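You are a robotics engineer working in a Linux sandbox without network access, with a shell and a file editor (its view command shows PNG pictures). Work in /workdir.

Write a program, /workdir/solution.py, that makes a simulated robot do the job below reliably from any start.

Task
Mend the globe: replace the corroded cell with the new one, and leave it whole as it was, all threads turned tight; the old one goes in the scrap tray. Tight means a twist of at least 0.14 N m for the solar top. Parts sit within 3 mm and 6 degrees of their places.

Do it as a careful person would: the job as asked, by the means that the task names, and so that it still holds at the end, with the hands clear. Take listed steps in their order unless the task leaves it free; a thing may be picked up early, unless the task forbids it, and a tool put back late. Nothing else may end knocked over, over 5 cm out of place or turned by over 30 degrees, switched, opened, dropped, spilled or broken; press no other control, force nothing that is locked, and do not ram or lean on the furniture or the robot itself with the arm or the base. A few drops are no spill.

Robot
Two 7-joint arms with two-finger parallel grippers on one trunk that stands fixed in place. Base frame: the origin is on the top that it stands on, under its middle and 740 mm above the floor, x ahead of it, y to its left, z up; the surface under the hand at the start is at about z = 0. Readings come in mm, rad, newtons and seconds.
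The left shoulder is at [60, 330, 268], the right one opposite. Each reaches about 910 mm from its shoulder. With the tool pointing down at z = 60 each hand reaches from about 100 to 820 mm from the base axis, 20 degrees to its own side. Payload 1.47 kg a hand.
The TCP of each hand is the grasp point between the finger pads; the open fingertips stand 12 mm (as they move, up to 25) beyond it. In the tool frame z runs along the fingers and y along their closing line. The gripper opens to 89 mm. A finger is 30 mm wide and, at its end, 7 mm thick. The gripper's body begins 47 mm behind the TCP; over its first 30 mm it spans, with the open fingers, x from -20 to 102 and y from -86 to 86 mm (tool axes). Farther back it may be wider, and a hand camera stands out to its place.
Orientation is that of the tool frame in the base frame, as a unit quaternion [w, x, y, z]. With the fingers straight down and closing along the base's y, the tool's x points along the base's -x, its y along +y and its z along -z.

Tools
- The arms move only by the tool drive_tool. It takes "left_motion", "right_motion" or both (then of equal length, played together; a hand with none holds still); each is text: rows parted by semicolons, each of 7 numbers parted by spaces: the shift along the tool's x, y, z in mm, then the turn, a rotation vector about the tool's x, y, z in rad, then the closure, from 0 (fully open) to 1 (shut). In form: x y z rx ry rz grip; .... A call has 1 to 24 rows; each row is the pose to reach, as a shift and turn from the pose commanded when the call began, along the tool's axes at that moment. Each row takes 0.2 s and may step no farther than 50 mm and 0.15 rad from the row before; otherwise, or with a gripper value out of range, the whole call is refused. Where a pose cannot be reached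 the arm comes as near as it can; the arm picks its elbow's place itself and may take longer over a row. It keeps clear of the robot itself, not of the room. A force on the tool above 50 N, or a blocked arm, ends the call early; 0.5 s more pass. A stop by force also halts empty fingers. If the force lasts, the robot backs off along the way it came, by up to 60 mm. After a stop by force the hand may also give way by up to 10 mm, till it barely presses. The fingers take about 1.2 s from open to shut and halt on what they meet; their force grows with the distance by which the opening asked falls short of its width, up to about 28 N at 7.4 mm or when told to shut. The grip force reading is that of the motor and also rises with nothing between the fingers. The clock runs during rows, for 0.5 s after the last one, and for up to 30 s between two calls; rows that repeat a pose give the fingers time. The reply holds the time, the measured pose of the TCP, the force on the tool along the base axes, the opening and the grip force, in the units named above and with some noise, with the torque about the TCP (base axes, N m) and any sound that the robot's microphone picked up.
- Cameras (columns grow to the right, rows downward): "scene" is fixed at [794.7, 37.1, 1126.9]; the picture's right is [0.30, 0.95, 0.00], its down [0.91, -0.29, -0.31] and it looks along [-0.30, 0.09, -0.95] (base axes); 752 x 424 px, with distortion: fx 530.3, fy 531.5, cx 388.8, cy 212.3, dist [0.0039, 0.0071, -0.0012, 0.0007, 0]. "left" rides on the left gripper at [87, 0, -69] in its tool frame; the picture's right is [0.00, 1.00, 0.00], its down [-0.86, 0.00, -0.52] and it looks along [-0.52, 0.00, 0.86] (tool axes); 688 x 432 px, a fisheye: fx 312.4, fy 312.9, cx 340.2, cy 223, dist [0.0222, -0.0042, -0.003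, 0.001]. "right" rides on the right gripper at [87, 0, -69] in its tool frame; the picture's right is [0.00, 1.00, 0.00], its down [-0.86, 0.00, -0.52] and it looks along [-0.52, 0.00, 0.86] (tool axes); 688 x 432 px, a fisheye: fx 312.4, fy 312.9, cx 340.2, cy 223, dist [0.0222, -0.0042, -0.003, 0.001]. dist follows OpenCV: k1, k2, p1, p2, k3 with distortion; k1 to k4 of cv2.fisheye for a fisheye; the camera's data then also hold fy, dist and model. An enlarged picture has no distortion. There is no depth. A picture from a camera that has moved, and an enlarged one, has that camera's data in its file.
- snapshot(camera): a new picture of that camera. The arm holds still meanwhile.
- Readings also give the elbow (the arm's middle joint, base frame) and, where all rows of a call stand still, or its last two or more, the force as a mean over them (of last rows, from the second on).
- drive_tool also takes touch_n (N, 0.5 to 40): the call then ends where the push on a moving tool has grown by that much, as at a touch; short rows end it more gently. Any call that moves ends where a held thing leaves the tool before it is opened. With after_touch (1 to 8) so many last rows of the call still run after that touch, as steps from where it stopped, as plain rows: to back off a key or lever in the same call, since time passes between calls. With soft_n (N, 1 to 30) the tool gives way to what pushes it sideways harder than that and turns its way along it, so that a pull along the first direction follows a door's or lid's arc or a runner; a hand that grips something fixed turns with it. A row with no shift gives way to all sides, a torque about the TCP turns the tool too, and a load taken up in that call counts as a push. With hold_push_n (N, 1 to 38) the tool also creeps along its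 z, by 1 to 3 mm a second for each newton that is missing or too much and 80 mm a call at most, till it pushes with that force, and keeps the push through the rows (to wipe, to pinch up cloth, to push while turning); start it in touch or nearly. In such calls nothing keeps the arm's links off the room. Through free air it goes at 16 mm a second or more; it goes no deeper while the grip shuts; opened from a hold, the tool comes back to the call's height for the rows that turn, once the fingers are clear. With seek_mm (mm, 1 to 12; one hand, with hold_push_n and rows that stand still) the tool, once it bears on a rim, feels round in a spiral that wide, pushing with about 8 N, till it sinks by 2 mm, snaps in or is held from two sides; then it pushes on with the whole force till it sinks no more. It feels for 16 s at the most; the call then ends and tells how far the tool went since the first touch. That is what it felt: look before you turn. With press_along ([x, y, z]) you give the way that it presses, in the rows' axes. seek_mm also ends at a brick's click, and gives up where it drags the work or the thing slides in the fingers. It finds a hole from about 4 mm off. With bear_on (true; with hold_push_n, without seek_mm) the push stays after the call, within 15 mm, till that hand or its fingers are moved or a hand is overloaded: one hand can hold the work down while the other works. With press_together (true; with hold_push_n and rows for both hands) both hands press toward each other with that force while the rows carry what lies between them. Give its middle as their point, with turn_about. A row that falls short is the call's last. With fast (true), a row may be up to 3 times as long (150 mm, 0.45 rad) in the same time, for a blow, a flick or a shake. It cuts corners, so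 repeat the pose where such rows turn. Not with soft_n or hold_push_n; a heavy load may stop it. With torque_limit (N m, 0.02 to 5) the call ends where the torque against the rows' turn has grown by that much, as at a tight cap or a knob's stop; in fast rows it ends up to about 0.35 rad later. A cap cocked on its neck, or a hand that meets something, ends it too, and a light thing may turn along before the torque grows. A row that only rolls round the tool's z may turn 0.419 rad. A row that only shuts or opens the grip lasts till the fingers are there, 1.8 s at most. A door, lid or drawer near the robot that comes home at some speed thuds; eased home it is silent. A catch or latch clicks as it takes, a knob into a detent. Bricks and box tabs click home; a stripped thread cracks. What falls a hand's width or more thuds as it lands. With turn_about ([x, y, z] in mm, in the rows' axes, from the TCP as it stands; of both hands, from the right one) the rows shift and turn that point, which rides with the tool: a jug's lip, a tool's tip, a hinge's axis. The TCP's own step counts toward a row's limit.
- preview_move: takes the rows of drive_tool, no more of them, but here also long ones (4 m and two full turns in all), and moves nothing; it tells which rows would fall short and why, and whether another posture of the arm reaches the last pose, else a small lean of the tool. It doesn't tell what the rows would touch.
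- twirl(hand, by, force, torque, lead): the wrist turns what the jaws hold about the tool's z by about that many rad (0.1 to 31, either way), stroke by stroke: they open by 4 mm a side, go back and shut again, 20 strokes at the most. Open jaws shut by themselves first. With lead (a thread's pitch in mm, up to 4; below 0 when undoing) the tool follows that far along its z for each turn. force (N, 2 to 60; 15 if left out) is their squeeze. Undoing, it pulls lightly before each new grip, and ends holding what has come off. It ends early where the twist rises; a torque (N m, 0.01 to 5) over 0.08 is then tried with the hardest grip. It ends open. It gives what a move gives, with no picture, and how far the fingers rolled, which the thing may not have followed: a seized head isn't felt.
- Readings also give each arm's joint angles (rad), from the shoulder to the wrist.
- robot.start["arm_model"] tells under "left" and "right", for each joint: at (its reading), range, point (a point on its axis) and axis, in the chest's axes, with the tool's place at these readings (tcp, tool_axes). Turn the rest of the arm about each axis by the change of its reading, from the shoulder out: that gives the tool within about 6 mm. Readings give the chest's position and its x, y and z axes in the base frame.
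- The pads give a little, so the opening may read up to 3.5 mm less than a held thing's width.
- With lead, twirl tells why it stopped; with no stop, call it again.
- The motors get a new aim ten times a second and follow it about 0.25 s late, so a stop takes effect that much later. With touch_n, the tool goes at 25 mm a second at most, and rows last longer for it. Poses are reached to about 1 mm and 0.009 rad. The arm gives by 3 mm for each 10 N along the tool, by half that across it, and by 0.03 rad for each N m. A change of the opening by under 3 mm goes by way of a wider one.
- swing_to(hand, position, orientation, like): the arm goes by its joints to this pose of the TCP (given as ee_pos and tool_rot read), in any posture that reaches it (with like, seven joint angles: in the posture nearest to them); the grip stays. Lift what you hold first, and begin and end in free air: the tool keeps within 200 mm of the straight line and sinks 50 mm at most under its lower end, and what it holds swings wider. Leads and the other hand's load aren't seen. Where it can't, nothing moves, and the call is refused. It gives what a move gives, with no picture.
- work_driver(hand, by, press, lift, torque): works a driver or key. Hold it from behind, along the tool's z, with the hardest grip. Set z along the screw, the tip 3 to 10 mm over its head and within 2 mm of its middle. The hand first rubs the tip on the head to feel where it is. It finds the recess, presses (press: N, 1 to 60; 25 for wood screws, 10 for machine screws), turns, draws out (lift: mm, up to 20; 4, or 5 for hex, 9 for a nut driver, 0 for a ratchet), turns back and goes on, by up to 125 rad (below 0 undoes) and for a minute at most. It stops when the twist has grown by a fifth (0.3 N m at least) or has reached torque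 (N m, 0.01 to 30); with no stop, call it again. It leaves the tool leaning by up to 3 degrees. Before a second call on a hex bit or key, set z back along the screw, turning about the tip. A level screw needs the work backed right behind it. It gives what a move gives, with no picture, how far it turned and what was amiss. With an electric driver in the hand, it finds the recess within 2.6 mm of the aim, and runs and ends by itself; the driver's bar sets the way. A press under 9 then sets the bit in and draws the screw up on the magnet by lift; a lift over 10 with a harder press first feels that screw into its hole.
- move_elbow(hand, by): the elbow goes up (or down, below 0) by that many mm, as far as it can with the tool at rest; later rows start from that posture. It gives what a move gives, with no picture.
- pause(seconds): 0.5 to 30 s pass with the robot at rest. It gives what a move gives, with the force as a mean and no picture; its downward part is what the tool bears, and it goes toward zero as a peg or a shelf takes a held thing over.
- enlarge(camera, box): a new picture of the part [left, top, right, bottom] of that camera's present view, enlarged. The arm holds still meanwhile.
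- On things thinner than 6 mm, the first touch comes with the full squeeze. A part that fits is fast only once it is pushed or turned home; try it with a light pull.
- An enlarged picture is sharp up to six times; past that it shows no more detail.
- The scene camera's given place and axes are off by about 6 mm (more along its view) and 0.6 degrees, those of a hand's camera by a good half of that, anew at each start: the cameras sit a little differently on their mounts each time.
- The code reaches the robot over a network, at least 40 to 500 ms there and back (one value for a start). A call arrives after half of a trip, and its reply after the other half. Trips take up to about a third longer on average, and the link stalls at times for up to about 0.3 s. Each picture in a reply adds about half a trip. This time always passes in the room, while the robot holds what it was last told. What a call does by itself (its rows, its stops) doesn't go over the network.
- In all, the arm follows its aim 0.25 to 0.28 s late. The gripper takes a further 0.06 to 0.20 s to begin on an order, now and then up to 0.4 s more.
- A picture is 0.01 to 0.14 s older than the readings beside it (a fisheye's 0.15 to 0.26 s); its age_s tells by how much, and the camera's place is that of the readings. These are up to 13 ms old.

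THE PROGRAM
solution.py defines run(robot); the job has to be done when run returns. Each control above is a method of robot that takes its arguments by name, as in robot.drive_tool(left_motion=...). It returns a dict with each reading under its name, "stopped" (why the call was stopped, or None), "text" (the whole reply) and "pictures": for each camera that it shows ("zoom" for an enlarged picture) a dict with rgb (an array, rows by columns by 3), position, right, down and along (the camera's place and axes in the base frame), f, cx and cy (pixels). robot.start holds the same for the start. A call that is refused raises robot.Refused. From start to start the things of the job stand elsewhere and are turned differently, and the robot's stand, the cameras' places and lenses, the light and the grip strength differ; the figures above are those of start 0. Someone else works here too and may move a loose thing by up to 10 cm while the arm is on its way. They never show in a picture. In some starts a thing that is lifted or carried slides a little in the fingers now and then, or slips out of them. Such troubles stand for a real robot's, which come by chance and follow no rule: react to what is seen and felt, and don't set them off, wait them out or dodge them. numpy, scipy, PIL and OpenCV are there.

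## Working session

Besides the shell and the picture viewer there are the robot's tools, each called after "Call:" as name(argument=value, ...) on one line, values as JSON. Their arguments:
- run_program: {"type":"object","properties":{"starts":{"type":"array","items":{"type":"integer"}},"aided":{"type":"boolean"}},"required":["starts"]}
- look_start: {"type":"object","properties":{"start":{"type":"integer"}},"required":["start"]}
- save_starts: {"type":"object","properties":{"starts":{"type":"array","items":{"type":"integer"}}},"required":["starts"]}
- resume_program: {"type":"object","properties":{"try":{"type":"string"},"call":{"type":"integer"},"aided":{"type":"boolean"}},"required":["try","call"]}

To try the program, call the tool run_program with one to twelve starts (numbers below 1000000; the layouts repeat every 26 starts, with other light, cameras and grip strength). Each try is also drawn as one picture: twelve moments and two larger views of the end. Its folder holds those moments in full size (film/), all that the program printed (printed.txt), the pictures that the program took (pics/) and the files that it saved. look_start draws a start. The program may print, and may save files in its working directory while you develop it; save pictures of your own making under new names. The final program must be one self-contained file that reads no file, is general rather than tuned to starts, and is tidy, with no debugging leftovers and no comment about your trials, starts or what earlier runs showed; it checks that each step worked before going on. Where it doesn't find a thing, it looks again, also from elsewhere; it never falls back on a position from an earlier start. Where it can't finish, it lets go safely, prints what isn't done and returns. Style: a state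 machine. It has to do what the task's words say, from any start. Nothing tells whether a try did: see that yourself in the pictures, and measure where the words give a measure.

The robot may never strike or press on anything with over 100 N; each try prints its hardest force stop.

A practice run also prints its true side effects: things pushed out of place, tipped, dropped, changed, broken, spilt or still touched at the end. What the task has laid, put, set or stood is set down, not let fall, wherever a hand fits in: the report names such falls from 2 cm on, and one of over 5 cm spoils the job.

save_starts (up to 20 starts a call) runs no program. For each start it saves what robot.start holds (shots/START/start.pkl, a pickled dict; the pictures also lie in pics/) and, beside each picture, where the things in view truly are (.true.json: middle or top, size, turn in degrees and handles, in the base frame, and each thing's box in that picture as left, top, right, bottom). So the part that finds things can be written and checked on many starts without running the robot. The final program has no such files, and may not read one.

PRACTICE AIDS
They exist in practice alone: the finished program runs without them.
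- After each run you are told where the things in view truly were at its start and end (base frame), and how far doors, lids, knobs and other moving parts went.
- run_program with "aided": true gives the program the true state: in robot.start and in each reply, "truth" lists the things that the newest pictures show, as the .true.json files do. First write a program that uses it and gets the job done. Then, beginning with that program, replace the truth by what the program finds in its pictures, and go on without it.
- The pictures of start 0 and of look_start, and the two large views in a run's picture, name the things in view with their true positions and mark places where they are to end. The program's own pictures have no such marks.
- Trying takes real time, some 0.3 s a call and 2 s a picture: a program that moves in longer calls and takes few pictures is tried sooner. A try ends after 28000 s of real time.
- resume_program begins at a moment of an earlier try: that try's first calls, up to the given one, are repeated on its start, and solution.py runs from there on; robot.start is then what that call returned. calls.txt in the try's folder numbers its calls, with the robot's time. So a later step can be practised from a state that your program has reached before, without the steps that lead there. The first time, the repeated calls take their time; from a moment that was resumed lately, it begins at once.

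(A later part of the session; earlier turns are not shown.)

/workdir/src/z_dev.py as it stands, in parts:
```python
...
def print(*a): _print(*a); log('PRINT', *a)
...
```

View /workdir/w/m104729.png

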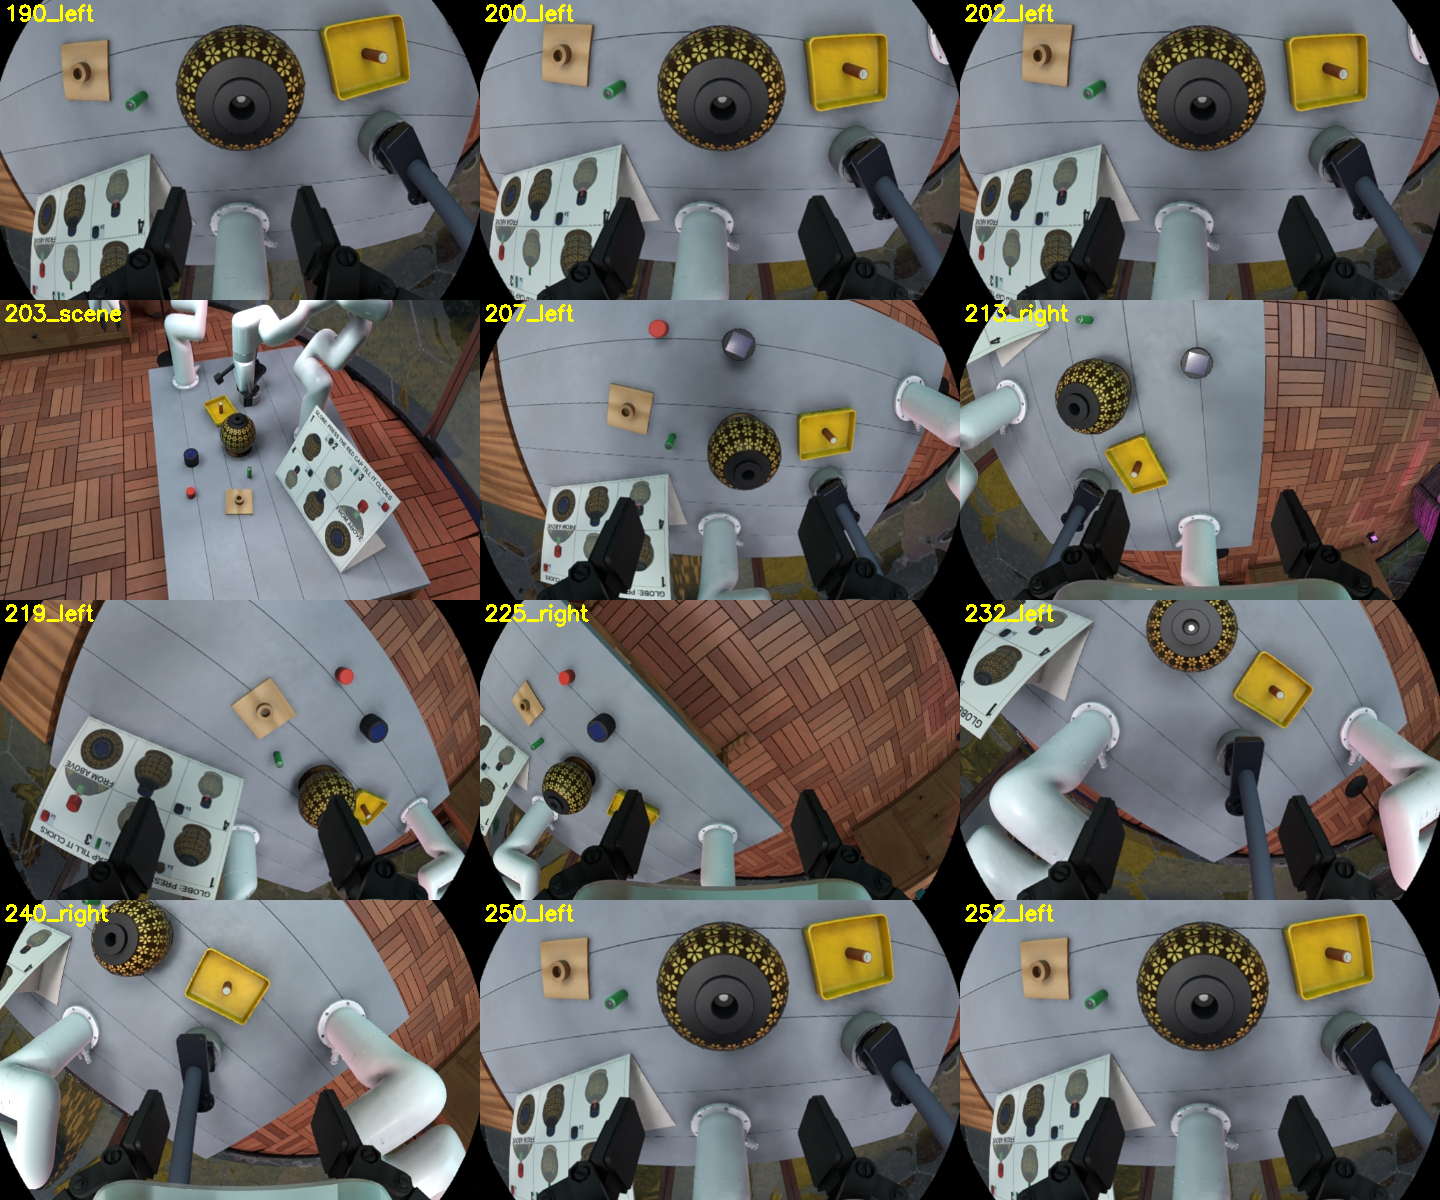

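View /workdir/w/necks_057.png

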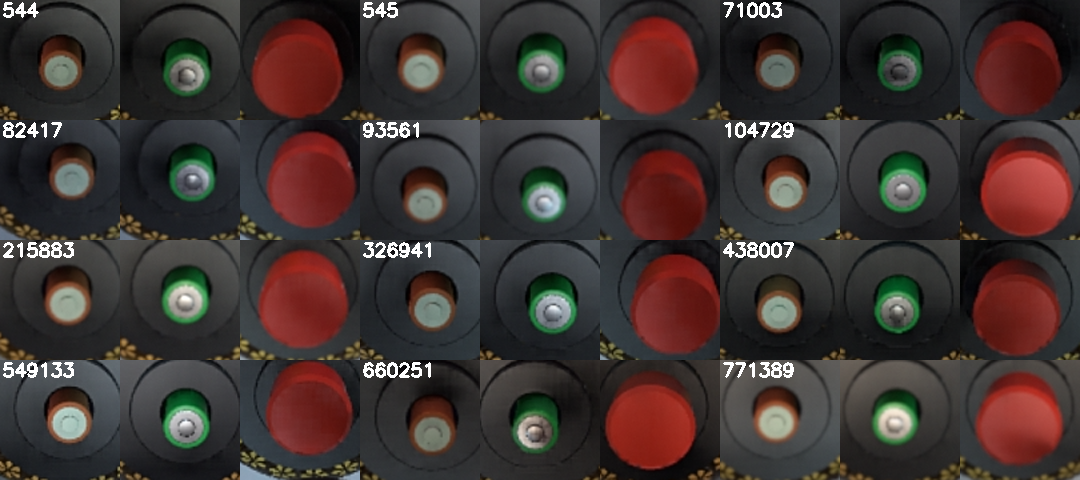

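```bash
cd /workdir && sed -n 180,760p src/c_job.py
```

```text
FREE_TURN = 7.0
TIGHT = 0.22  # N m
DRAG = 0.2  # N m
STRAIN_LIMIT = 20.0
TRIES = 6


class Job:
    """The state machine. Each state does one step and names the next; inspect looks at the
    globe after every step, whether it worked or not, and decides how to go on."""

    def __init__(self, robot):
        self.link = Link(robot)
        self.hands = [Hand(self.link, name) for name in ("left", "right")]
        self.bench = Bench(self.hands)
        self.hand = None
        self.crown = TOP
        self.searched = defaultdict(list)
        self.attempts = 0
        self.loosened = self.scrapped = self.clicked = self.tight = False

    def run(self):
        state, visits = "survey", Counter()
        while state != "done":
            visits[state] += state != "inspect"
            if visits[state] > TRIES or self.hand and self.hand.loaded:
                self.give_up()
                return
            try:
                state = getattr(self, state)()
            except Trouble as trouble:
                print(f"{state}: {trouble}")
                self.recover()
                state = "survey" if state in ("survey", "inspect") or isinstance(trouble, Astray) else "inspect"
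        print("The globe is mended: new cell in, cap clicked home, top tight, old cell in the tray.")

    # ------------------------------------------------------------------------ states

    def survey(self):
        bench = self.bench
        first = not bench.views
        bench.views = [View(picture) for picture in self.link.robot.start["pictures"].values() if first]
        for hand in self.hands:
            self.park(hand)
        bench.views += [self.link.look("scene")] + [hand.look() for hand in self.hands]
        if bench.leaflet is None:
            bench.leaflet = find_leaflet(bench.views)
        for views in self.further_views():
            bench.views += views
            globe = find_globe(bench, bench.views)
            if globe is not None:
                bench.globe = globe
                bench.boxes = {}
                self.note_boxes(bench.views)
                if TRAY in bench.boxes and (first or views):
                    self.note_part(NEW_CELL, bench.views)
                    return "inspect"
        raise Astray("the globe or the scrap tray is nowhere to be seen")

    def inspect(self):
        bench = self.bench
        self.take_hand(self.at_neck(), None if self.hand else at_height(bench.boxes[TRAY], 100))
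        view = self.view_globe()
        covered = self.crown is TOP
        self.crown, seated = fit_crown(view, bench.globe)
        if self.crown is None and TOP not in bench.parts:
            if covered or shows_panel(view, at_height(bench.globe, TOP.seat + TOP.length), UP):
                self.crown = TOP
                return "finish" if self.tight else "take_off_top"
        self.tight = False
        for part in self.link.fallen.keys() - {self.crown, *bench.parts}:
            if not self.clicked or part is TOP:
                self.note_part(part, [view, self.link.look("scene")])
        if self.crown is CAP:
            return "put_on_top" if self.clicked and seated else "pull_off_cap"
        self.clicked = False
        if self.crown is OLD_CELL or not self.scrapped:
            return "scrap_old_cell"
        return "press_on_cap" if seated else "put_in_new_cell"

    def take_off_top(self):
        low, high = self.twist_range()
        self.take_from_globe(TOP, low + 0.8 * self.loosened)
        if self.loosened:
            # A top that merely rests on its thread takes the globe along unless it is first turned in.
            self.hand.roll(0.8, 0.06, hold_push_n=5, torque_limit=0.08)
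        self.loosened = True
        for stroke in range(8):
            dragging = self.turn_back(high)
            if (dragging or (stroke + 1) * (high - low) > 11) and self.comes_free():
                self.set_aside()
                return "inspect"
            if dragging:
                raise Trouble("the globe turns along with the solar top")
            self.regrip_top(low)
        raise Trouble("the solar top does not come off")

    def pull_off_cap(self):
        self.clicked = False
        self.take_from_globe(CAP)
        self.hand.shift(10 * UP, 1)
        if self.hand.force()[2] < -4:
            self.hand.shift(-10 * UP, 1)
            raise Trouble("the contact cap does not come off")
        self.lift()
        self.set_aside()
        return "inspect"

    def scrap_old_cell(self):
        over_tray = at_height(self.bench.boxes[TRAY], 100)
        if self.crown is OLD_CELL:
            self.take_hand(self.at_neck(), over_tray)
            self.view_globe()
            self.take_from_globe(OLD_CELL)
            self.lift()
            self.pass_on_unless_reaching(over_tray)
        else:
            self.fetch(OLD_CELL, over_tray)
        self.set_down(self.view_tray())
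        seen = spot_part(self.bench, OLD_CELL, self.hand.look())
        self.scrapped = any(self.bench.in_tray(place) for place, _ in seen)
        return "inspect"

    def put_in_new_cell(self):
        if self.crown is NEW_CELL:
            self.take_from_globe(NEW_CELL)
            self.lift()
        else:
            self.fetch(NEW_CELL, self.at_neck())
        self.insert(NEW_CELL.seat)
        self.let_go()
        return "inspect"

    def press_on_cap(self):
        self.fetch(CAP, self.at_neck())
        self.link.catch = None
        self.insert(CAP.seat + 1)
        self.let_go()
        if self.link.catch != "snap":
            self.press_until_click()
        self.clicked = self.link.catch == "snap"
        return "inspect"

    def put_on_top(self):
        self.fetch(TOP, self.at_neck())
        self.insert(THREAD_START, self.twist_range()[1])
        self.hand.loaded, self.crown = False, TOP
        self.tight = self.screw_down()
        self.let_go()
        return "inspect"

    def finish(self):
        self.park(self.hand)
        return "done"

    # ------------------------------------------------------------------------ when things go wrong

    def recover(self):
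        """Leave the hand empty and clear of the things, setting down what it carries."""
        hand = self.hand
        for _ in range(3 if hand else 0):
            try:
                hand.ease()
                if hand.loaded and (self.bench.globe_gap(hand.position) > 30 or self.comes_free()):
                    self.set_aside()
                else:
                    hand.release(hand.opening or hand.reading("grip_width") + FINGER_ROOM)
                    hand.shift(np.clip(min(ceiling(hand.posture), 280) - hand.position[2], 0, 60) * hand.retreat)
                return
            except Trouble as trouble:
                print(f"while clearing the hand: {trouble}")

    def give_up(self):
        hand = self.hand
        with suppress(Trouble):
            if hand and hand.loaded:
                hand.lower(hand.position[2], 3)
                self.let_go()
        steps = {"the corroded cell is not in the scrap tray": self.scrapped,
                 "the new cell is not in place under its cap": self.clicked,
                 "the solar top is not screwed tight": self.tight}
        print("Not finished: " + "; ".join([step for step, done in steps.items() if not done]
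                                           or ["the solar top is not seen to sit right"]))

    # ------------------------------------------------------------------------ getting about

    def at_neck(self):
        return at_height(self.bench.globe, VIEWING_HEIGHT)

    def travel(self, goal, hand=None):
        hand = hand or self.hand
        hand.unwind_shoulder()
        hand.follow(self.bench.route(hand, goal) + [goal])
        hand.raise_elbow()

    def vantage(self, point, twist):
        """The posture at a point, raised and drawn in as far as the things and the arm's reach demand."""
        for rise in range(0, 220, 20):
            posture = self.hand.posture_at(point + rise * UP, twist)
            posture = posture._replace(radius=np.clip(posture.radius, 190, reach(posture)))
            if self.bench.room(self.hand, [posture], WIDE_OPEN) > 8:
                break
        return posture

    def park(self, hand):
        if norm(hand.position - hand.pose_of(hand.rest)[0]) > 20:
            self.travel(hand.rest, hand)

    def take_hand(self, first, then=None):
        """Go on with the hand that best reaches a point, and if it can another one, too."""
        def cost(hand):
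            points = [first] if then is None else [first, then]
            far = max(norm((point - hand.base)[:2]) for point in points)
            strains = [self.bench.strain(hand, point) for point in points]
            strains = [strain + 100 * (strain > STRAIN_LIMIT) for strain in strains]
            return 3 * strains[0] + sum(strains) + 0.1 * max(far - 450, 0) + 25 * (hand is not self.hand)

        if self.hand is None or not self.hand.loaded:
            self.hand = min(self.hands, key=cost)
        for other in self.hands:
            if other is not self.hand:
                self.park(other)
        if not self.hand.calibrated and self.bench.strain(self.hand, self.at_neck()) < STRAIN_LIMIT:
            self.calibrate()

    def pass_on_unless_reaching(self, point):
        """If the hand can't bring its load to a point, leave the load for the other one."""
        if self.bench.strain(self.hand, point) > STRAIN_LIMIT:
            self.set_down(self.bench.free_spot(self.hands))
            raise Trouble(f"the {self.hand.hold.part.name} is left for the other hand")

    # ------------------------------------------------------------------------ looking

    def further_views(self):
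        """Lists of new views: at first none, then from one place over the table after another."""
        yield []
        for (radius, azimuth, twist), hand in product(((430, 0.7, 0), (480, 0.1, 0), (260, 1.2, -1.2)), self.hands):
            for other in self.hands:
                if other is not hand:
                    self.park(other)
            hand.release()
            self.travel(Posture(radius, hand.side * azimuth, 370, hand.side * twist, 0), hand)
            yield [hand.look(), self.link.look("scene")]

    def locate_globe(self, view):
        """Measure the globe's axis anew in a view from near by, and return the sighting."""
        bench, doubt = self.bench, 0.3 if self.hand.calibrated else 5
        axis, misfit, sighting = fit_globe(view, bench.globe, doubt)
        if misfit > 1.5:
            elsewhere = find_globe(bench, [view])
            if elsewhere is not None:
                axis, misfit, sighting = fit_globe(view, elsewhere, doubt)
        if misfit > 2.5:
            raise Astray("the globe is not where it was")
        bench.globe = axis
        return sighting

    def view_globe(self, twist=None):
        """Look down at the globe's neck, past whatever the hand holds."""
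        hand, bench = self.hand, self.bench
        if twist is None:
            twist = bench.best_twist(hand, at_height(bench.globe, 165), WIDE_OPEN, "globe")
        for _ in range(3):
            before = bench.globe
            goal = hand.posture_at(self.at_neck() - 30 * level(hand.posture_at(before, 0).azimuth + twist), twist)
            if norm((hand.position - before)[:2]) < 40 and hand.position[2] > 210:
                hand.move(goal)
            else:
                self.travel(goal)
            view = hand.look()
            self.locate_globe(view)
            if norm(bench.globe - before) < 12:
                return view
        raise Astray("the globe does not stay in its place")

    def view_tray(self):
        """Look down at the scrap tray, and return the middle of its floor."""
        bench = self.bench
        for _ in range(3):
            before = at_height(bench.boxes[TRAY], TRAY.floor)
            self.travel(self.vantage(before + 170 * UP, bench.best_twist(self.hand, before + 60 * UP, 45)))
            pose = find_box(bench, TRAY, [self.hand.look()])
            if pose is None:
                break
            bench.boxes[TRAY] = pose
            if norm(pose[:2] - before[:2]) < 20:
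                return at_height(pose, TRAY.floor)
        raise Astray("the scrap tray is not where it was")

    def calibrate(self):
        """Find how the hand's camera sits on its mount, from views of the globe from all sides."""
        hand, bench = self.hand, self.bench
        sightings = []
        for share, height, ahead, aside in ((0.5, 320, -20, 0), (0.95, 250, -25, 35), (0.7, 245, 0, -45),
                                            (0.3, 245, -45, 0), (0.05, 250, -25, 0)):
            twist = np.interp(share, (0, 1), self.twist_range())
            axes = hand.pose_of(hand.posture_at(bench.globe, twist))[1]
            goal = self.vantage(at_height(bench.globe, height) + axes @ [ahead, aside, 0], twist)
            if bench.strain(hand, hand.pose_of(goal)[0]) < STRAIN_LIMIT:
                self.travel(goal)
                with suppress(Astray):
                    sightings.append(self.locate_globe(hand.look()))
        if len(sightings) < 3:
            raise Astray("the globe does not show from near by")
        hand.mount = fit_mount(sightings, bench.globe)
        hand.calibrated = True
        views = [view for view, _ in sightings]
        bench.views += views
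        self.note_boxes(views)

    def note_boxes(self, views):
        for box in (TRAY, BOARD):
            pose = find_box(self.bench, box, views)
            if pose is not None:
                self.bench.boxes[box] = pose

    def note_part(self, part, views):
        """Remember where most of these views show a loose part, or that none does."""
        places = [place for view in views for place, _ in spot_part(self.bench, part, view)
                  if all(norm((place - wrong)[:2]) > 40 for wrong in self.searched[part])]
        self.bench.parts.pop(part, None)
        if places:
            near = self.link.fallen.get(part, self.bench.globe)
            place = max(places, key=lambda one: (norm(one - places) < 40).sum() - norm(one - near) / 500)
            self.bench.parts[part] = Lie(at_height(place, part.length / 2), UP)

    def examine(self, part, place):
        """Look at a loose part from two sides until it is seen at rest; return how it lies, or None."""
        hand, bench = self.hand, self.bench
        hand.release()
        for _ in range(5):
            twist = bench.best_twist(hand, at_height(place, part.grasp), 2 * part.radius + FINGER_ROOM, part)
            sightings = []
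            for rise, turn in ((115, -math.copysign(0.8, twist)), (55, 0)):
                self.travel(self.vantage(at_height(place, part.grasp + rise), twist + turn))
                view = hand.look()
                before = place
                found = [one for one in spot_part(bench, part, view) if norm(one[0] - before) < 160]
                if not found:
                    return None
                place, outline = min(found, key=lambda one: norm(one[0] - before))
                bench.parts[part] = Lie(at_height(place, part.length / 2), UP)
                if norm((place - before)[:2]) > 20:
                    break
                sightings.append((view, outline))
            else:
                lie = fit_lie(part, sightings, place, 1.8 if hand.calibrated else 4.5)
                if lie:
                    bench.parts[part] = lie if part is OLD_CELL else self.tell_ends(part, lie, view)
                    return bench.parts[part]
        return None

    def tell_ends(self, part, lie, view):
        """The lie of a part with its axis made to point to its upper end; one that has not fallen is upright."""
        if not lie.axis[2]:
            self.link.fallen[part] = lie.middle
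            options = []
            for axis in (lie.axis, -lie.axis):
                point = lie.middle + (part.length / 2 + 20) * axis + (part.radius + 45) * UP
                goal = self.vantage(point, self.hand.twist_for(bearing(axis), point))
                if abs(goal.twist) < TWIST_LIMIT:
                    options.append((goal.height / 20 + abs(goal.twist), goal, axis))
            _, goal, axis = min(options)
            self.travel(goal)
            lie, view = lie._replace(axis=axis), self.hand.look()
        return lie._replace(axis=-lie.axis) if part in self.link.fallen and shows_underside(part, view, lie) else lie

    def find(self, part, destination):
        """Look for a loose part, first where it was last seen; end with a hand over it."""
        further = self.further_views()
        while True:
            if part in self.bench.parts:
                place = self.bench.parts[part].middle
                self.take_hand(at_height(place, part.grasp), destination)
                self.searched[part].append(self.bench.parts.pop(part).middle)
                lie = self.examine(part, place)
                if lie:
                    self.searched[part].clear()
                    return lie
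            views = next(further, None)
            if views is None:
                self.searched[part].clear()
                raise Trouble(f"the {part.name} is nowhere to be seen")
            self.note_part(part, views or [self.hand.look(), self.link.look("scene")])

    # ------------------------------------------------------------------------ handling parts

    def close_on(self, hold, point, pitch=0.0):
        """Move along the fingers to a point and grip the part there."""
        hand = self.hand
        hand.hold = hold
        hand.release(hold.width + FINGER_ROOM)
        back = hand.retreat
        depth = (hand.position - point) @ back
        hand.settle(point + depth * back, pitch=pitch)
        if hand.shift((1 - depth) * back, 5, touch_n=6)["stopped"]:
            short = (hand.position - point) @ back
            if short > 8:
                raise Trouble(f"the hand met something on its way down to the {hold.part.name}")
            point = point + (short + 2) * back
        hand.settle(point, pitch=pitch)
        hand.grip()

    def lift(self):
        part = self.hand.hold.part
        self.hand.loaded, self.attempts = True, 0
        self.crown = None if self.crown is part else self.crown
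        self.scrapped = self.scrapped and part is not OLD_CELL
        self.bench.parts.pop(part, None)
        self.hand.shift(55 * self.hand.retreat, 8)

    def let_go(self):
        self.hand.ease()
        self.hand.release(self.hand.hold.width + FINGER_ROOM)
        self.hand.shift(60 * UP, 15)

    def fetch(self, part, destination):
        """Pick up a loose part as it is needed at the destination, with a hand that can bring it there."""
        for _ in range(5):
            lie = self.find(part, destination)
            if part is OLD_CELL:
                self.scrapped = self.bench.in_tray(lie.middle)
            self.pick_up(part, lie)
            if not self.hand.hold.pitch and (lie.axis[2] > 0 or part is OLD_CELL):
                return self.pass_on_unless_reaching(destination)
            self.set_aside()
        raise Trouble(f"the {part.name} can't be stood upright in the open")

    def pick_up(self, part, lie):
        """Pick up a part: from straight above if it stands upright and clear of the globe, else as best it can be.

        After an attempt that fails, the next best grasp is taken.
        """
        hand, bench, hold = self.hand, self.bench, upright_hold(part)
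        foot = lie.middle - part.length / 2 * UP
        way = [hand.posture_at(foot + (part.grasp + rise) * UP, hand.posture.twist) for rise in (0, 25, 50)]
        room = min(bench.globe_gap(hand.outline(posture, hold.width + FINGER_ROOM)).min() for posture in way)
        failed, self.attempts = self.attempts, self.attempts + 1
        if lie.axis[2] <= 0 or room < 0 or failed > 2:
            grasps = sorted(bench.awkward_grasps(hand, part, lie), key=lambda grasp: -grasp[0])
            if grasps:
                _, hold, way = grasps[failed % len(grasps)]
                self.travel(way[-1])
            elif lie.axis[2] <= 0:
                raise Trouble(f"the hand has no room to take the {part.name} where it lies")
        self.close_on(hold, hand.pose_of(way[0])[0], way[0].pitch)
        self.lift()

    def set_down(self, place):
        """Set the held part on a place, by touch."""
        hand = self.hand
        part, width, hang, pitch, twists = hand.hold
        twist = self.bench.best_twist(hand, place + hang * UP, width + FINGER_ROOM, None, pitch, twists)
        self.travel(hand.posture_at(place + (hang + 40) * UP, twist, pitch))
        if not hand.lower(75, 3):
            raise Trouble(f"there is nothing to set the {part.name} on")
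        self.let_go()
        self.bench.parts[part] = Lie(place + part.length / 2 * UP, UP)

    def set_aside(self):
        self.set_down(self.bench.free_spot([self.hand], self.hand.hold.pitch))

    def take_from_globe(self, part, twist=None):
        self.hand.settle(at_height(self.bench.globe, 222), twist)
        self.close_on(upright_hold(part), at_height(self.bench.globe, part.seat + part.grasp))

    def insert(self, rest, twist=None):
        """Lower the held part onto the globe until its foot is at the height where it comes to rest.

        If a rim holds it up on the way, push a little harder, and then feel round for the way in.
        The top has more leeway than the others, since screwing it down shows whether it sits right.
        """
        hand, part = self.hand, self.hand.hold.part
        slide = fit_slide(hand, part, self.view_globe(twist))
        point = at_height(self.bench.globe, rest + part.grasp + slide)
        rim, leeway = (25, 25) if part is TOP else (45, 10)

        def left():
            return hand.position[2] - point[2]

        hand.settle(point + 55 * UP)
        hand.settle(point + 45 * UP)
        if not hand.lower(57, 3, step=2.5):
            raise Trouble(f"the {part.name} met nothing on the globe")
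        if 3 < left() < rim:
            hand.lower(left() + 5, 6, step=2)
        if 3 < left() < rim:
            hand.drive([np.zeros(6)] * 4, hold_push_n=6, seek_mm=4)
            hand.ease()
            hand.lower(max(left(), 0) + 5, 3, step=2)
        if left() > leeway:
            raise Trouble(f"the {part.name} does not go into its place")

    def press_until_click(self):
        """Press on the cap with the shut fingertips, harder if need be, and draw back."""
        hand = self.hand
        hand.release(0.0)
        hand.settle(at_height(self.bench.globe, CAP.seat + CAP.length + FINGERTIPS + 20))
        hand.lower(25, 3)
        for force in (18, 26):
            if self.link.catch != "snap":
                hand.lower(14, force, step=1)
        hand.shift(40 * UP, 10)

    # ------------------------------------------------------------------------ the thread

    def twist_range(self):
        """The widest range of twist in which the hand turns freely on the solar top."""
        hand, runs = self.hand, [[]]
        grasp = at_height(self.bench.globe, TOP.seat + TOP.grasp)
        for twist in TWISTS:
            if self.bench.room(hand, [hand.posture_at(grasp, twist)], WIDE_OPEN, "globe") > 12:
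                runs[-1].append(twist)
            else:
                runs.append([])
        widest = max(runs, key=len)
        if len(widest) < 12:
            raise Trouble("there is no room to turn the solar top")
        return widest[0], widest[-1]

    def regrip_top(self, twist):
        hand = self.hand
        hand.ease()
        height = np.clip(hand.position[2] - TOP.grasp, TOP.seat, THREAD_START) + TOP.grasp
        hand.release(hand.hold.width + FINGER_ROOM)
        while abs(hand.posture.twist - twist) > 0.05:
            hand.roll(np.clip(hand.posture.twist - twist, -2.8, 2.8), 0.4)
        self.locate_globe(hand.look())
        hand.settle(at_height(self.bench.globe, height))
        hand.grip()

    def turn_back(self, twist):
        """Unscrew the top in the fingers as far as a twist; tell whether it began to drag the globe along."""
        hand = self.hand
        hand.roll(-0.4, 0.05, hold_push_n=5)
        dragging = hand.reading("torque")[2] < -DRAG
        while hand.posture.twist < twist - 0.1 and not dragging:
            dragging = hand.roll(max(hand.posture.twist - twist, -2.8), 0.3, hold_push_n=4, torque_limit=DRAG)
        return dragging

    def comes_free(self):
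        """Pull lightly on the part in the fingers, and lift it if it follows."""
        hand = self.hand
        hand.ease()
        for _ in range(6):
            hand.shift(1.5 * UP)
            if hand.force()[2] < -3.5:
                return False
        self.lift()
        return True

    def screw_down(self):
        """Turn the top in the fingers home; tell whether it is tight at the end of its thread.

        Once it resists, it is turned in small steps, with a push that keeps the globe from turning along.
        """
        hand = self.hand
        low, high = self.twist_range()
        turn, small_steps, hard_steps = 0.0, 0, 0
        while turn < 22:
            held_well = TOP.seat - 2 < hand.position[2] - TOP.grasp < THREAD_START + 8
            if not held_well or hand.posture.twist < low + (0.1 if small_steps else 0.8):
                self.regrip_top(high)
            before = hand.posture.twist
            if small_steps:
                hand.roll(0.06, 0.02, hold_push_n=9)
                torque = hand.torque()
                small_steps = 4 if torque > 0.09 else small_steps - 1
                hard_steps += torque > 0.17
                if torque > TIGHT or hard_steps > 5:
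                    return turn > FREE_TURN
            else:
                angle = min(before - low - 0.5, 2.8)
                step, limit = (0.28, 0.15) if turn + angle < FREE_TURN else (0.12, 0.08)
                if hand.roll(angle, step, hold_push_n=5, torque_limit=limit) or hand.torque() > 0.08:
                    small_steps = 4
            turn += max(before - hand.posture.twist, 0.05)
        return False


def run(robot):
```

```bash
cd /workdir && cat src/b_motion.py
```

```text
# ---------------------------------------------------------------------------- the hands

# Where a hand is, seen from its shoulder. twist: the bearing of its camera side against the
# arm's own; pitch: how far its fingers are tipped from straight down towards the camera side.
Posture = namedtuple("Posture", "radius azimuth height twist pitch")

# How a part is held: its width between the fingers, and the pitch and the twists with which
# it may be set down; hang is how far below the TCP it then stands.
Hold = namedtuple("Hold", "part width hang pitch twists")

WIDE_OPEN = 89.0
FINGERTIPS = 25.0  # how far beyond the TCP the shut fingers end
FINGER_ROOM = 25.0  # how much wider than a part the fingers open to pass it
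SHOULDER_HEIGHT = 268.0
UPPER_ARM, FOREARM = 298.0, 351.0
WRIST_BACK, WRIST_ASIDE = 247.0, 76.0
STRETCH = 625.0
TWIST_LIMIT = 2.2
TWISTS = np.linspace(-TWIST_LIMIT, TWIST_LIMIT, 37)
SIDEWAYS = np.array([-1.5, -1.2, 1.2, 1.5])  # twists at which the hand can be laid nearly level
TIP_PITCH = -0.47
REACH_PITCH = 0.7
SKEWS = (0, -0.4, 0.4)
GIVE = np.array([0.15, 0.15, 0.3])


def upright_hold(part):
    return Hold(part, 2 * part.radius, part.grasp, 0.0, TWISTS)


def tool_axes(heading, pitch):
    forward = level(heading)
    return np.column_stack([forward, np.cross(forward, UP), -UP]) @ turned([0, pitch, 0])


def wrist_offset(posture):
    """How far the wrist lies nearer the shoulder than the TCP, and how far above it."""
    return (WRIST_ASIDE + WRIST_BACK * math.sin(posture.pitch) * math.cos(posture.twist),
            WRIST_BACK * math.cos(posture.pitch))


def reach(posture):
    """The largest radius that the arm reaches at this posture's height."""
    nearer, above = wrist_offset(posture)
    return nearer + math.sqrt(max(STRETCH ** 2 - (posture.height + above - SHOULDER_HEIGHT) ** 2, 0))


def ceiling(posture):
    """The largest height that the arm reaches at this posture's radius."""
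    nearer, above = wrist_offset(posture)
    return SHOULDER_HEIGHT - above + math.sqrt(max(STRETCH ** 2 - (posture.radius - nearer) ** 2, 0))


def between(start, end):
    """Postures from start to end, both included, a row of motion apart."""
    change = Posture(*np.subtract(end, start))
    shift = math.hypot(change.radius, max(start.radius, end.radius) * change.azimuth, change.height)
    turn = math.hypot(change.azimuth + change.twist, change.pitch)
    return [Posture(*step) for step in np.linspace(start, end, 2 + int(max(shift / 40, turn / 0.13)))]


class Link:
    """The robot with its latest readings, the last sound of the cap's catch, and where parts have fallen."""

    def __init__(self, robot):
        self.robot = robot
        self.readings = dict(robot.start)
        self.catch = None
        self.fallen = {}

    def call(self, tool, **arguments):
        try:
            reply = getattr(self.robot, tool)(**arguments)
        except self.robot.Refused as refusal:
            raise Trouble(f"{tool} was refused: {refusal}") from refusal
        self.readings.update(reply)
        for heard in re.findall("heard:.*", reply["text"]):
            self.catch = [self.catch, *re.findall("snap|pop", heard)][-1]
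        return reply

    def look(self, camera, mount=np.zeros(6)):
        return View(self.call("snapshot", camera=camera)["pictures"][camera], mount)


class Hand:
    """One arm with its gripper and camera."""

    def __init__(self, link, name):
        self.link, self.name = link, name
        self.side = 1 if name == "right" else -1
        self.base = at_height(link.readings["arm_model"][name]["point"][0], 0)
        self.rest = Posture(280, -0.35 * self.side, 380, self.side, 0)
        self.opening = WIDE_OPEN
        self.mount = np.zeros(6)
        self.calibrated = False
        self.hold = None
        self.loaded = False

    def reading(self, name):
        return np.array(self.link.readings[f"{self.name}_{name}"], float)

    @property
    def position(self):
        return self.reading("ee_pos")

    @property
    def axes(self):
        return Rotation.from_quat(np.roll(self.reading("tool_rot"), -1)).as_matrix()

    @property
    def posture(self):
        axes = self.axes
        heading = bearing(axes[:, 1]) + math.pi / 2
        roll = -self.side * self.reading("joint angles")[6]
        twist = roll + wrap(heading - bearing(self.position - self.base) - roll)
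        return self.posture_at(self.position, twist, math.atan2(axes[:, 2] @ level(heading), -axes[2, 2]))

    @property
    def retreat(self):
        """The way out for the hand: up, or back along its fingers if it is tipped back."""
        return -self.axes[:, 2] if self.posture.pitch < -0.2 else UP

    @property
    def holding(self):
        return -5 < self.reading("grip_width") - self.hold.width < 1.6

    def twist_for(self, heading, point):
        return wrap(heading - bearing(point - self.base))

    def posture_at(self, point, twist, pitch=0.0):
        offset = point - self.base
        return Posture(norm(offset[:2]), bearing(offset), point[2], twist, pitch)

    def pose_of(self, posture):
        return (self.base + posture.radius * level(posture.azimuth) + posture.height * UP,
                tool_axes(posture.azimuth + posture.twist, posture.pitch))

    def look(self):
        """A view from the hand, once it has come to rest."""
        self.link.call("pause", seconds=0.5)
        return self.link.look(self.name, self.mount)

    def drive(self, rows, **options):
        """Play rows of shift and turn with the present opening."""
        closure = max(1 - self.opening / WIDE_OPEN, 0)
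        motion = ";".join(" ".join(f"{value:.4f}" for value in (*row, closure)) for row in rows)
        reply = self.link.call("drive_tool", **{f"{self.name}_motion": motion}, **options)
        if self.loaded and not self.holding:
            self.loaded = False
            self.link.fallen[self.hold.part] = at_height(self.position, 0)
            raise Trouble(f"the {self.hold.part.name} slipped out of the hand")
        return reply

    def follow(self, postures):
        """Move through free air by way of these postures."""
        poses = [self.pose_of(posture) for posture in postures]
        while poses:
            position, axes = self.position, self.axes
            rows = []
            for point, aim in poses[:24]:
                row = np.r_[(point - position) @ axes, Rotation.from_matrix(axes.T @ aim).as_rotvec()]
                if rows and (norm(row[3:]) > 2.9 or norm(row[3:] - rows[-1][3:]) > 0.148):
                    break
                rows.append(row)
            if self.drive(rows)["stopped"] or norm(self.position - poses[len(rows) - 1][0]) > 8:
                raise Trouble(f"the {self.name} arm did not get where it was sent")
            poses = poses[len(rows) - 1:] if len(rows) < len(poses) else []

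    def move(self, posture):
        self.follow(between(self.posture, posture)[1:] + [posture])

    def settle(self, point, twist=None, pitch=0.0):
        """Bring the TCP exactly to a point near by."""
        posture = self.posture_at(point, self.posture.twist if twist is None else twist, pitch)
        for _ in range(4):
            self.move(posture)
            if norm(self.position - point) < 0.5:
                break

    def shift(self, by, step=20.0, **options):
        """Move in a straight line; return the reply to the last call."""
        count = max(1, math.ceil(norm(by) / step))
        stride = np.r_[by @ self.axes / count, np.zeros(3)]
        for done in range(0, count, 24):
            reply = self.drive([stride * (row + 1) for row in range(min(24, count - done))], **options)
            if reply["stopped"]:
                break
        return reply

    def lower(self, depth, force, step=3.0):
        """Go down by at most this depth; tell whether something was met."""
        return bool(self.shift(-depth * UP, step, touch_n=force)["stopped"])

    def roll(self, angle, step, **options):
        """Turn about the tool's axis, clockwise from above for a positive angle; tell if it was stopped."""
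        count = math.ceil(abs(angle) / step)
        rows = [[0, 0, 0, 0, 0, angle * (row + 1) / count] for row in range(count)]
        return bool(self.drive(rows, **options)["stopped"])

    def grip(self):
        self.opening = 0.0
        self.drive([np.zeros(6)])
        if not self.holding:
            raise Trouble(f"the fingers missed the {self.hold.part.name}")

    def release(self, opening=WIDE_OPEN):
        self.opening, self.loaded = opening, False
        self.drive([np.zeros(6)])

    def force(self):
        """The mean force on the resting tool."""
        self.drive([np.zeros(6)] * 3)
        return self.reading("force")

    def torque(self):
        """The mean torque about the vertical with which a thread resists being tightened."""
        samples = [self.reading("torque")[2]]
        for _ in range(3):
            self.link.call("pause", seconds=0.5)
            samples.append(self.reading("torque")[2])
        return np.mean(samples)

    def ease(self):
        """Give way to whatever presses on the tool."""
        self.shift(self.force() * GIVE)

    def raise_elbow(self):
        aside = (self.reading("elbow") - self.base) @ level(self.posture.azimuth + math.pi / 2)
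        if abs(aside) > 130:
            self.link.call("move_elbow", hand=self.name, by=150)

    def unwind_shoulder(self):
        """If an empty hand's shoulder has wound itself towards its stop, rise and try to swing it back."""
        facing = self.side * self.posture.azimuth
        if abs(self.reading("joint angles")[0] - facing) > 1.5 and not self.loaded:
            for _ in range(12):
                rise = min(ceiling(self.posture), 350) - self.position[2]
                if rise > 5:
                    self.shift(rise * UP)
            with suppress(Trouble):
                self.link.call("swing_to", hand=self.name, position=self.position.tolist(),
                               orientation=self.reading("tool_rot").tolist(),
                               like=[facing, 0, 0, *self.reading("joint angles")[3:].tolist()])

    def outline(self, posture, opening):
        """Points round the gripper, its camera and the forearm."""
        half = opening / 2 + 8
        wide = max(half + 34, 65)
        points = [*product((-15, 15), (-half, half), (24, 0)),
                  *product((-18, 18), (-half - 15, half + 15), (-22,)),
                  *product((-20, 20), (-wide, -30, 0, 30, wide), (-47, -77)),
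                  *product((60, 102), (-22, 22), (-47, -100))]
        points += [(48 * x, 52 * y, z) for (x, y, _), z in product(COMPASS[::6], (-82, -125, -175, -230, -290))]
        position, axes = self.pose_of(posture)
        shoulder = self.base + SHOULDER_HEIGHT * UP
        wrist = position - WRIST_BACK * axes[:, 2] - WRIST_ASIDE * level(posture.azimuth)
        span = norm(wrist - shoulder)
        bend = math.acos(np.clip((UPPER_ARM ** 2 + span ** 2 - FOREARM ** 2) / (2 * UPPER_ARM * span), -1, 1))
        slope = math.asin((wrist - shoulder)[2] / span) + bend
        elbow = shoulder + UPPER_ARM * (math.cos(slope) * level(bearing(wrist - shoulder)) + math.sin(slope) * UP)
        aside = 50 * level(posture.azimuth + math.pi / 2)
        forearm = np.linspace(wrist, elbow, 7)[:5, None] + [aside, -aside, -60 * UP]
        return np.concatenate([position + np.array(points) @ axes.T, forearm.reshape(-1, 3)])


# ---------------------------------------------------------------------------- the bench

# How a loose part lies: its middle, and the direction in which its upper end points.
Lie = namedtuple("Lie", "middle axis")


def column_gap(points, foot, radius, height):
    return np.maximum(norm(points[..., :2] - foot[:2]) - radius, points[..., 2] - height)


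class Bench:
    """What is known of the things on the table, and how to keep clear of them."""

    def __init__(self, hands):
        self.hands = hands
        self.globe = None
        self.leaflet = None
        self.boxes = {}
        self.parts = {}
        self.views = []
        self.spots = []

    def leaflet_gap(self, points):
        if self.leaflet is None:
            return np.full(points.shape[:-1], np.inf)
        across, back = in_frame(points, self.leaflet)
        run, rise = LEAFLET_RIDGE
        front = (points[..., 2] * run - back * rise) / math.hypot(run, rise)
        rear = (points[..., 2] * (LEAFLET_DEPTH - run) + (back - LEAFLET_DEPTH) * rise) / rise
        return np.max([np.abs(across) - LEAFLET_HALF_WIDTH, front, rear, points[..., 2] - rise], axis=0)

    def shell_gap(self, points):
        """The distance from the globe's ball, foot and top."""
        return np.min([norm(points - at_height(self.globe, GLOBE_MIDDLE)) - GLOBE_RADIUS,
                       column_gap(points, self.globe, GLOBE_FOOT, 20),
                       column_gap(points, self.globe, TOP.radius, TOP.seat + TOP.length)], axis=0)

    def globe_gap(self, points):
        """The distance from the space that the hand leaves to the globe: its full girth up to its shoulder."""
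        if self.globe is None:
            return np.full(points.shape[:-1], np.inf)
        return np.minimum(self.shell_gap(points), column_gap(points, self.globe, GLOBE_RADIUS, GLOBE_SHOULDER))

    def robot_gap(self, points):
        """The distance from the mast, its foot and the arms' bases."""
        return np.min([column_gap(points, np.zeros(2), 52, 110), column_gap(points, np.array([-25, 0]), 30, np.inf),
                       *(column_gap(points, hand.base, 65, 330) for hand in self.hands)], axis=0)

    def forearm_gap(self, hand, points):
        """The distance between the leaflet and the forearm of a hand that points down at these points."""
        inward = level(np.arctan2(*(hand.base - points).T[1::-1]).T)
        forearm = [points + (WRIST_ASIDE + run) * inward + (WRIST_BACK + 0.6 * run) * UP for run in (0, 50, 100, 150)]
        return self.leaflet_gap(np.array(forearm)).min(axis=0) - 60

    def beyond(self, box, points):
        """How far points are outside the edge of the tray or the board, seen from above."""
        along, across = np.abs(in_frame(points, self.boxes[box]))
        return np.maximum(along - box.length / 2, across - box.width / 2)

    def in_tray(self, place):
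        return self.beyond(TRAY, place) < 0

    def gap(self, points, ignore=None):
        """Each point's distance from the nearest thing but the one to ignore; if that is in the tray, from inside."""
        gaps = [self.leaflet_gap(points) - 10, self.robot_gap(points)]
        if ignore != "globe":
            gaps.append(self.globe_gap(points))
        for box, pose in self.boxes.items():
            aside = self.beyond(box, points)
            if box is BOARD:
                gaps.append(column_gap(points, pose, 18, 24))
            elif ignore in self.parts and self.in_tray(self.parts[ignore].middle):
                aside = -aside - 6
            gaps.append(np.maximum(aside, points[..., 2] - box.height))
        for part, lie in self.parts.items():
            if part is not ignore:
                wide, high = (part.radius, part.length / 2) if lie.axis[2] else (part.radius + 15, part.radius)
                gaps.append(column_gap(points, lie.middle, wide, lie.middle[2] + high))
        return np.min(gaps, axis=0)

    def room(self, hand, postures, opening, ignore=None):
        """The least distance between the arm, in any of these postures, and the things."""
        return self.gap(np.array([hand.outline(posture, opening) for posture in postures]), ignore).min()

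    def strain(self, hand, point):
        """By how many mm a point lies outside the space in which a hand works well."""
        posture = hand.posture_at(point, 0)
        other, = (other for other in self.hands if other is not hand)
        inward = hand.side * posture.azimuth
        behind = max(0, inward - (1.35 if posture.radius > 250 else 2.1), -inward - 1.5)
        return (max(0, posture.radius - reach(posture)) + max(0, 185 - posture.radius) + 400 * behind
                + max(0, 310 - norm((point - other.base)[:2])) + 2 * max(0, 15 - self.forearm_gap(hand, point)))

    def could_lie_at(self, place, view):
        """Whether a place on the table is free, within reach, and not behind the leaflet or the globe in a view."""
        sight = np.linspace(view.origin, view.on_plane(view.project(place), 35), 100)
        return (min(self.strain(hand, at_height(place, 60)) for hand in self.hands) < 50
                and min(self.robot_gap(place), self.shell_gap(place)) > 5
                and (self.leaflet_gap(sight) > 4).all() and (self.shell_gap(sight) > 2).all())

    def dark_things(self):
        """Balls, each as (middle, radius), that cover the globe, the fingers and the hands' cameras."""
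        balls = [(at_height(self.globe, GLOBE_MIDDLE), GLOBE_RADIUS + 3), (at_height(self.globe, 10), GLOBE_FOOT + 3)]
        for hand in self.hands:
            half = hand.reading("grip_width") / 2
            fingers = [((0, side * (half + out), z), radius) for side in (-1, 1)
                       for out, z, radius in ((3, 12, 17), (4, -6, 17), (10, -26, 20), (18, -46, 24))]
            balls += [(hand.position + hand.axes @ point, radius) for point, radius in [*fingers, ((95, 0, -82), 30)]]
        return balls

    def best_twist(self, hand, point, opening, ignore=None, pitch=0.0, twists=TWISTS):
        """The twist that leaves the hand most room on its way down to a point."""
        present = hand.posture.twist
        options = []
        for twist in twists:
            way = [hand.posture_at(point + rise * UP, twist, pitch) for rise in (0, 25, 50, 80)]
            each = self.gap(np.array([hand.outline(posture, opening) for posture in way]), ignore).min(axis=0)
            comfort = min(each.min(), 40) + 0.2 * min(np.sort(each)[:12].mean(), 60)
            options.append((comfort - abs(twist - present) - abs(twist), twist))
        return max(options)[1]

    def awkward_grasps(self, hand, part, lie):
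        """The grasps, each as (merit, hold, way out), of a part that is hemmed in, on its side or on its head.

        Tipped back from the part's upper end, the hand can give it a quarter turn and still clear the table.
        Any other grasp serves to put the part down in the open as it is.
        """
        lying, upright = not lie.axis[2], lie.axis[2] > 0
        high, wide = (part.radius, part.length / 2) if lying else (part.length / 2, part.radius)
        rise = max(0, 31 - high)
        grasps = []
        turns, skews = np.arange(0, 6, math.pi / (2 if lying else 6)), SKEWS if lying else [0]
        for turn, skew, pitch in product(turns, skews, [TIP_PITCH, REACH_PITCH] + [0.0] * (not upright)):
            heading = bearing(lie.axis) + turn + skew
            ahead = -rise * pitch
            width = part.length if lying and abs(math.sin(turn)) > 0.5 else 2 * part.radius
            if pitch < 0 and not (upright or lying and turn or skew or part is OLD_CELL):
                ahead = max(27 - wide, ahead)
                hold, merit = Hold(part, width, wide + ahead, pitch + math.pi / 2, SIDEWAYS), 12
            else:
                twists = [twist for twist in wrap(SIDEWAYS + turn) if abs(twist) < TWIST_LIMIT]
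                hold = Hold(part, width, high + rise, pitch, twists)
                merit = -10 * abs(pitch) - 30 * abs(skew) - 3 * (width == part.length)
            points = (lie.middle + rise * UP + ahead * level(heading)
                      - np.outer((0, 25, 50, 75), tool_axes(heading, min(pitch, 0))[:, 2]))
            way = [hand.posture_at(point, hand.twist_for(heading, point), pitch) for point in points]
            if all(abs(step.twist) < TWIST_LIMIT and wrist_offset(step)[0] + 110 < step.radius < reach(step)
                   for step in way):
                room = self.room(hand, way, width + FINGER_ROOM, part)
                if room > 0:
                    grasps.append((merit + min(room, 15) - abs(abs(way[0].twist) - 1.2), hold, way))
        return grasps

    def route(self, hand, goal):
        """Postures that take a hand up, across and down to a goal, well clear of the things."""
        start, opening = hand.posture, float(hand.reading("grip_width"))
        hang = (hand.hold.hang + 20) * UP if hand.loaded else 24 * UP
        options = []
        for height, radius in product((130, 190, 250, 280, 320, 360, 410), (None, 235, 420)):
            height = max(height, start.height, goal.height)
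            corners = [start._replace(height=height), goal._replace(height=height)]
            if radius:
                corners[1:1] = [corner._replace(radius=radius) for corner in corners]
            across = [step for leg in zip(corners, corners[1:]) for step in between(*leg)]
            across = [step._replace(height=min(height, max(ceiling(step), min(start.height, goal.height))))
                      for step in across]
            lowest = np.array([hand.pose_of(step)[0] - hang for step in across])
            room = min(self.room(hand, across, opening), self.gap(lowest).min() + 25, lowest[:, 2].min() - 40)
            way = [start, *across, goal]
            way = [step for leg in zip(way, way[1:]) for step in between(*leg)[1:]]
            options.append((min(room, 45) - 0.5 * len(way), way))
        return max(options)[1]

    def free_spot(self, hands, pitch=0.0):
        """A bare place on the table that these hands reach at this pitch, away from everything else."""
        xs, ys = np.arange(-100, 900, 10.0), np.arange(-700, 700, 10.0)
        places = np.stack([*np.meshgrid(xs, ys), np.zeros((len(ys), len(xs)))], axis=-1)
        grey = np.any([view.sample((view.paleness > 0.5) & (view.hsv[1] < 0.25), places) > 0
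                       for view in self.views], axis=0)
        floor = np.any([view.sample(view.mask("floor"), places) > 0 for view in self.views], axis=0)
        spoilt = cv2.morphologyEx((floor | ~grey).astype(np.uint8), cv2.MORPH_OPEN, np.ones((3, 3), np.uint8))
        bare = 10 * cv2.distanceTransform(1 - spoilt, cv2.DIST_L2, 5)
        score = np.minimum(np.minimum(bare, self.gap(places + 15 * UP)), 130) - 5 * np.maximum(70 - bare, 0)
        score += 0.5 * np.minimum(self.globe_gap(places + 70 * UP), 130) - 0.1 * norm(places - self.globe)
        for hand in hands:
            other, = (other for other in self.hands if other is not hand)
            radius = norm(places - hand.base)
            score -= np.maximum(radius - 560, 0) + np.maximum(290 - radius, 0) + np.maximum(170 - places[..., 0], 0)
            score -= np.maximum(400 - norm(places - other.base), 0)
            score -= 2 * np.maximum(60 - self.forearm_gap(hand, places + 28 * UP), 0)
            if pitch > 0:
                azimuth = np.arctan2(*(places - hand.base).T[1::-1]).T
                backs = [math.cos(pitch) * UP - math.sin(pitch) * level(azimuth + twist) for twist in SIDEWAYS]
                lanes = [[self.gap(places + 28 * UP + far * back) for far in (60, 120, 180, 250)] for back in backs]
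                score -= 2 * np.maximum(90 - np.min(lanes, axis=1).max(axis=0), 0) + np.maximum(380 - radius, 0)
        for spot in self.spots[-2:]:
            score -= np.maximum(50 - norm(places - spot), 0)
        self.spots.append(places.reshape(-1, 3)[np.argmax(score)])
        return self.spots[-1]
```

```bash
cd /workdir && sed -n 155,170p runs/057_start104729/calls.txt && cat > solution.py <<'E'
def run(robot):
    print(robot.start["text"])
    print(robot.start.get("arm_model", {}).get("left", {}).get("range"))
E
```

```text
155 270.0 s snapshot
156 275.3 s drive_tool
157 279.2 s drive_tool
158 280.4 s pause
159 280.6 s snapshot
160 282.3 s drive_tool
161 285.0 s drive_tool
162 286.4 s drive_tool
163 287.3 s drive_tool
164 288.2 s drive_tool
165 289.5 s drive_tool
166 291.9 s drive_tool
167 293.1 s pause
168 293.4 s snapshot
169 294.8 s pause
170 295.0 s snapshot
```

Call:
resume_program(try="057_start104729", call=161)

```text
start 104729: the program ran to its end; ended at 285 s after 0 calls; force stops 0; side effects: none; picture: runs/058_start104729/film.png
truly, at the start (base frame, mm): globe lantern middle [256.0, 100.0, 72.0], turned 70.0 degrees; new cell middle [358.0, 215.0, 25.0], turned -3.0 degrees; solar top middle [256.0, 100.0, 156.0], turned 70.0 degrees; scrap tray top [143.0, -63.0, 4.0], turned 60.0 degrees; globe lantern leaflet middle [322.0, 526.0, 133.0], turned 59.0 degrees; scrap tray middle [143.0, -63.0, 14.0], turned 60.0 degrees; cell board middle [471.0, 239.0, 12.0], turned 32.0 degrees
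truly, at the end (base frame, mm): globe lantern middle [257.0, 100.0, 72.0], turned 71.0 degrees; new cell middle [358.0, 215.0, 25.0], turned -3.0 degrees; contact cap middle [540.0, 69.0, 13.0], turned 98.0 degrees; solar top middle [419.0, -20.0, 22.0], turned 26.0 degrees; corroded cell middle [143.0, -64.0, 29.0], turned 57.0 degrees; scrap tray top [143.0, -63.0, 4.0], turned 60.0 degrees; cell board middle [471.0, 239.0, 12.0], turned 32.0 degrees; globe lantern leaflet middle [322.0, 526.0, 133.0], turned 59.0 degrees; scrap tray middle [143.0, -63.0, 14.0], turned 60.0 degrees
time: 285.0
left_ee_pos: [340.6, 214.0, 170.3]
left_tool_rot: [0.0, 0.994, -0.108, 0.001]
left_force: [-0.4, -0.3, -0.4]
left_torque: [0.0, 0.01, -0.03]
left_grip_width: 89.0
left_grasp_force: 0.1
left_joint angles: [0.304, -0.515, 0.086, 2.691, 0.051, 0.963, 0.134]
left_elbow: [-35.4, 354.7, 546.7]
right_ee_pos: [321.9, -425.8, 383.3]
right_tool_rot: [0.0, 0.948, 0.318, 0.0]
right_force: [0.0, -0.4, 0.3]
right_torque: [0.03, 0.0, 0.02]
right_grip_width: 42.3
right_grasp_force: 0.1
right_joint angles: [0.379, -0.75, -0.429, 2.147, -0.29, 1.693, -0.627]
right_elbow: [-86.5, -411.2, 518.3]
left joints allow a turn about the tool's z of: [4.189, -3.665]
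chest position: [-0.1, -0.1, 267.9]
chest axes: [[1.0, 0.0, 0.0], [0.0, 1.0, 0.0], [0.0, 0.0, 1.0]]
[[-3.05433, 3.05433], [-2.02458, 2.05949], [-3.05433, 3.05433], [-0.05236, 3.15905], [-3.05433, 3.05433], [-1.65806, 3.10669], [-3.05433, 3.05433]]
```

```bash
cd /workdir && cp w/final_055.py solution.py
```

```text
(no output)
```

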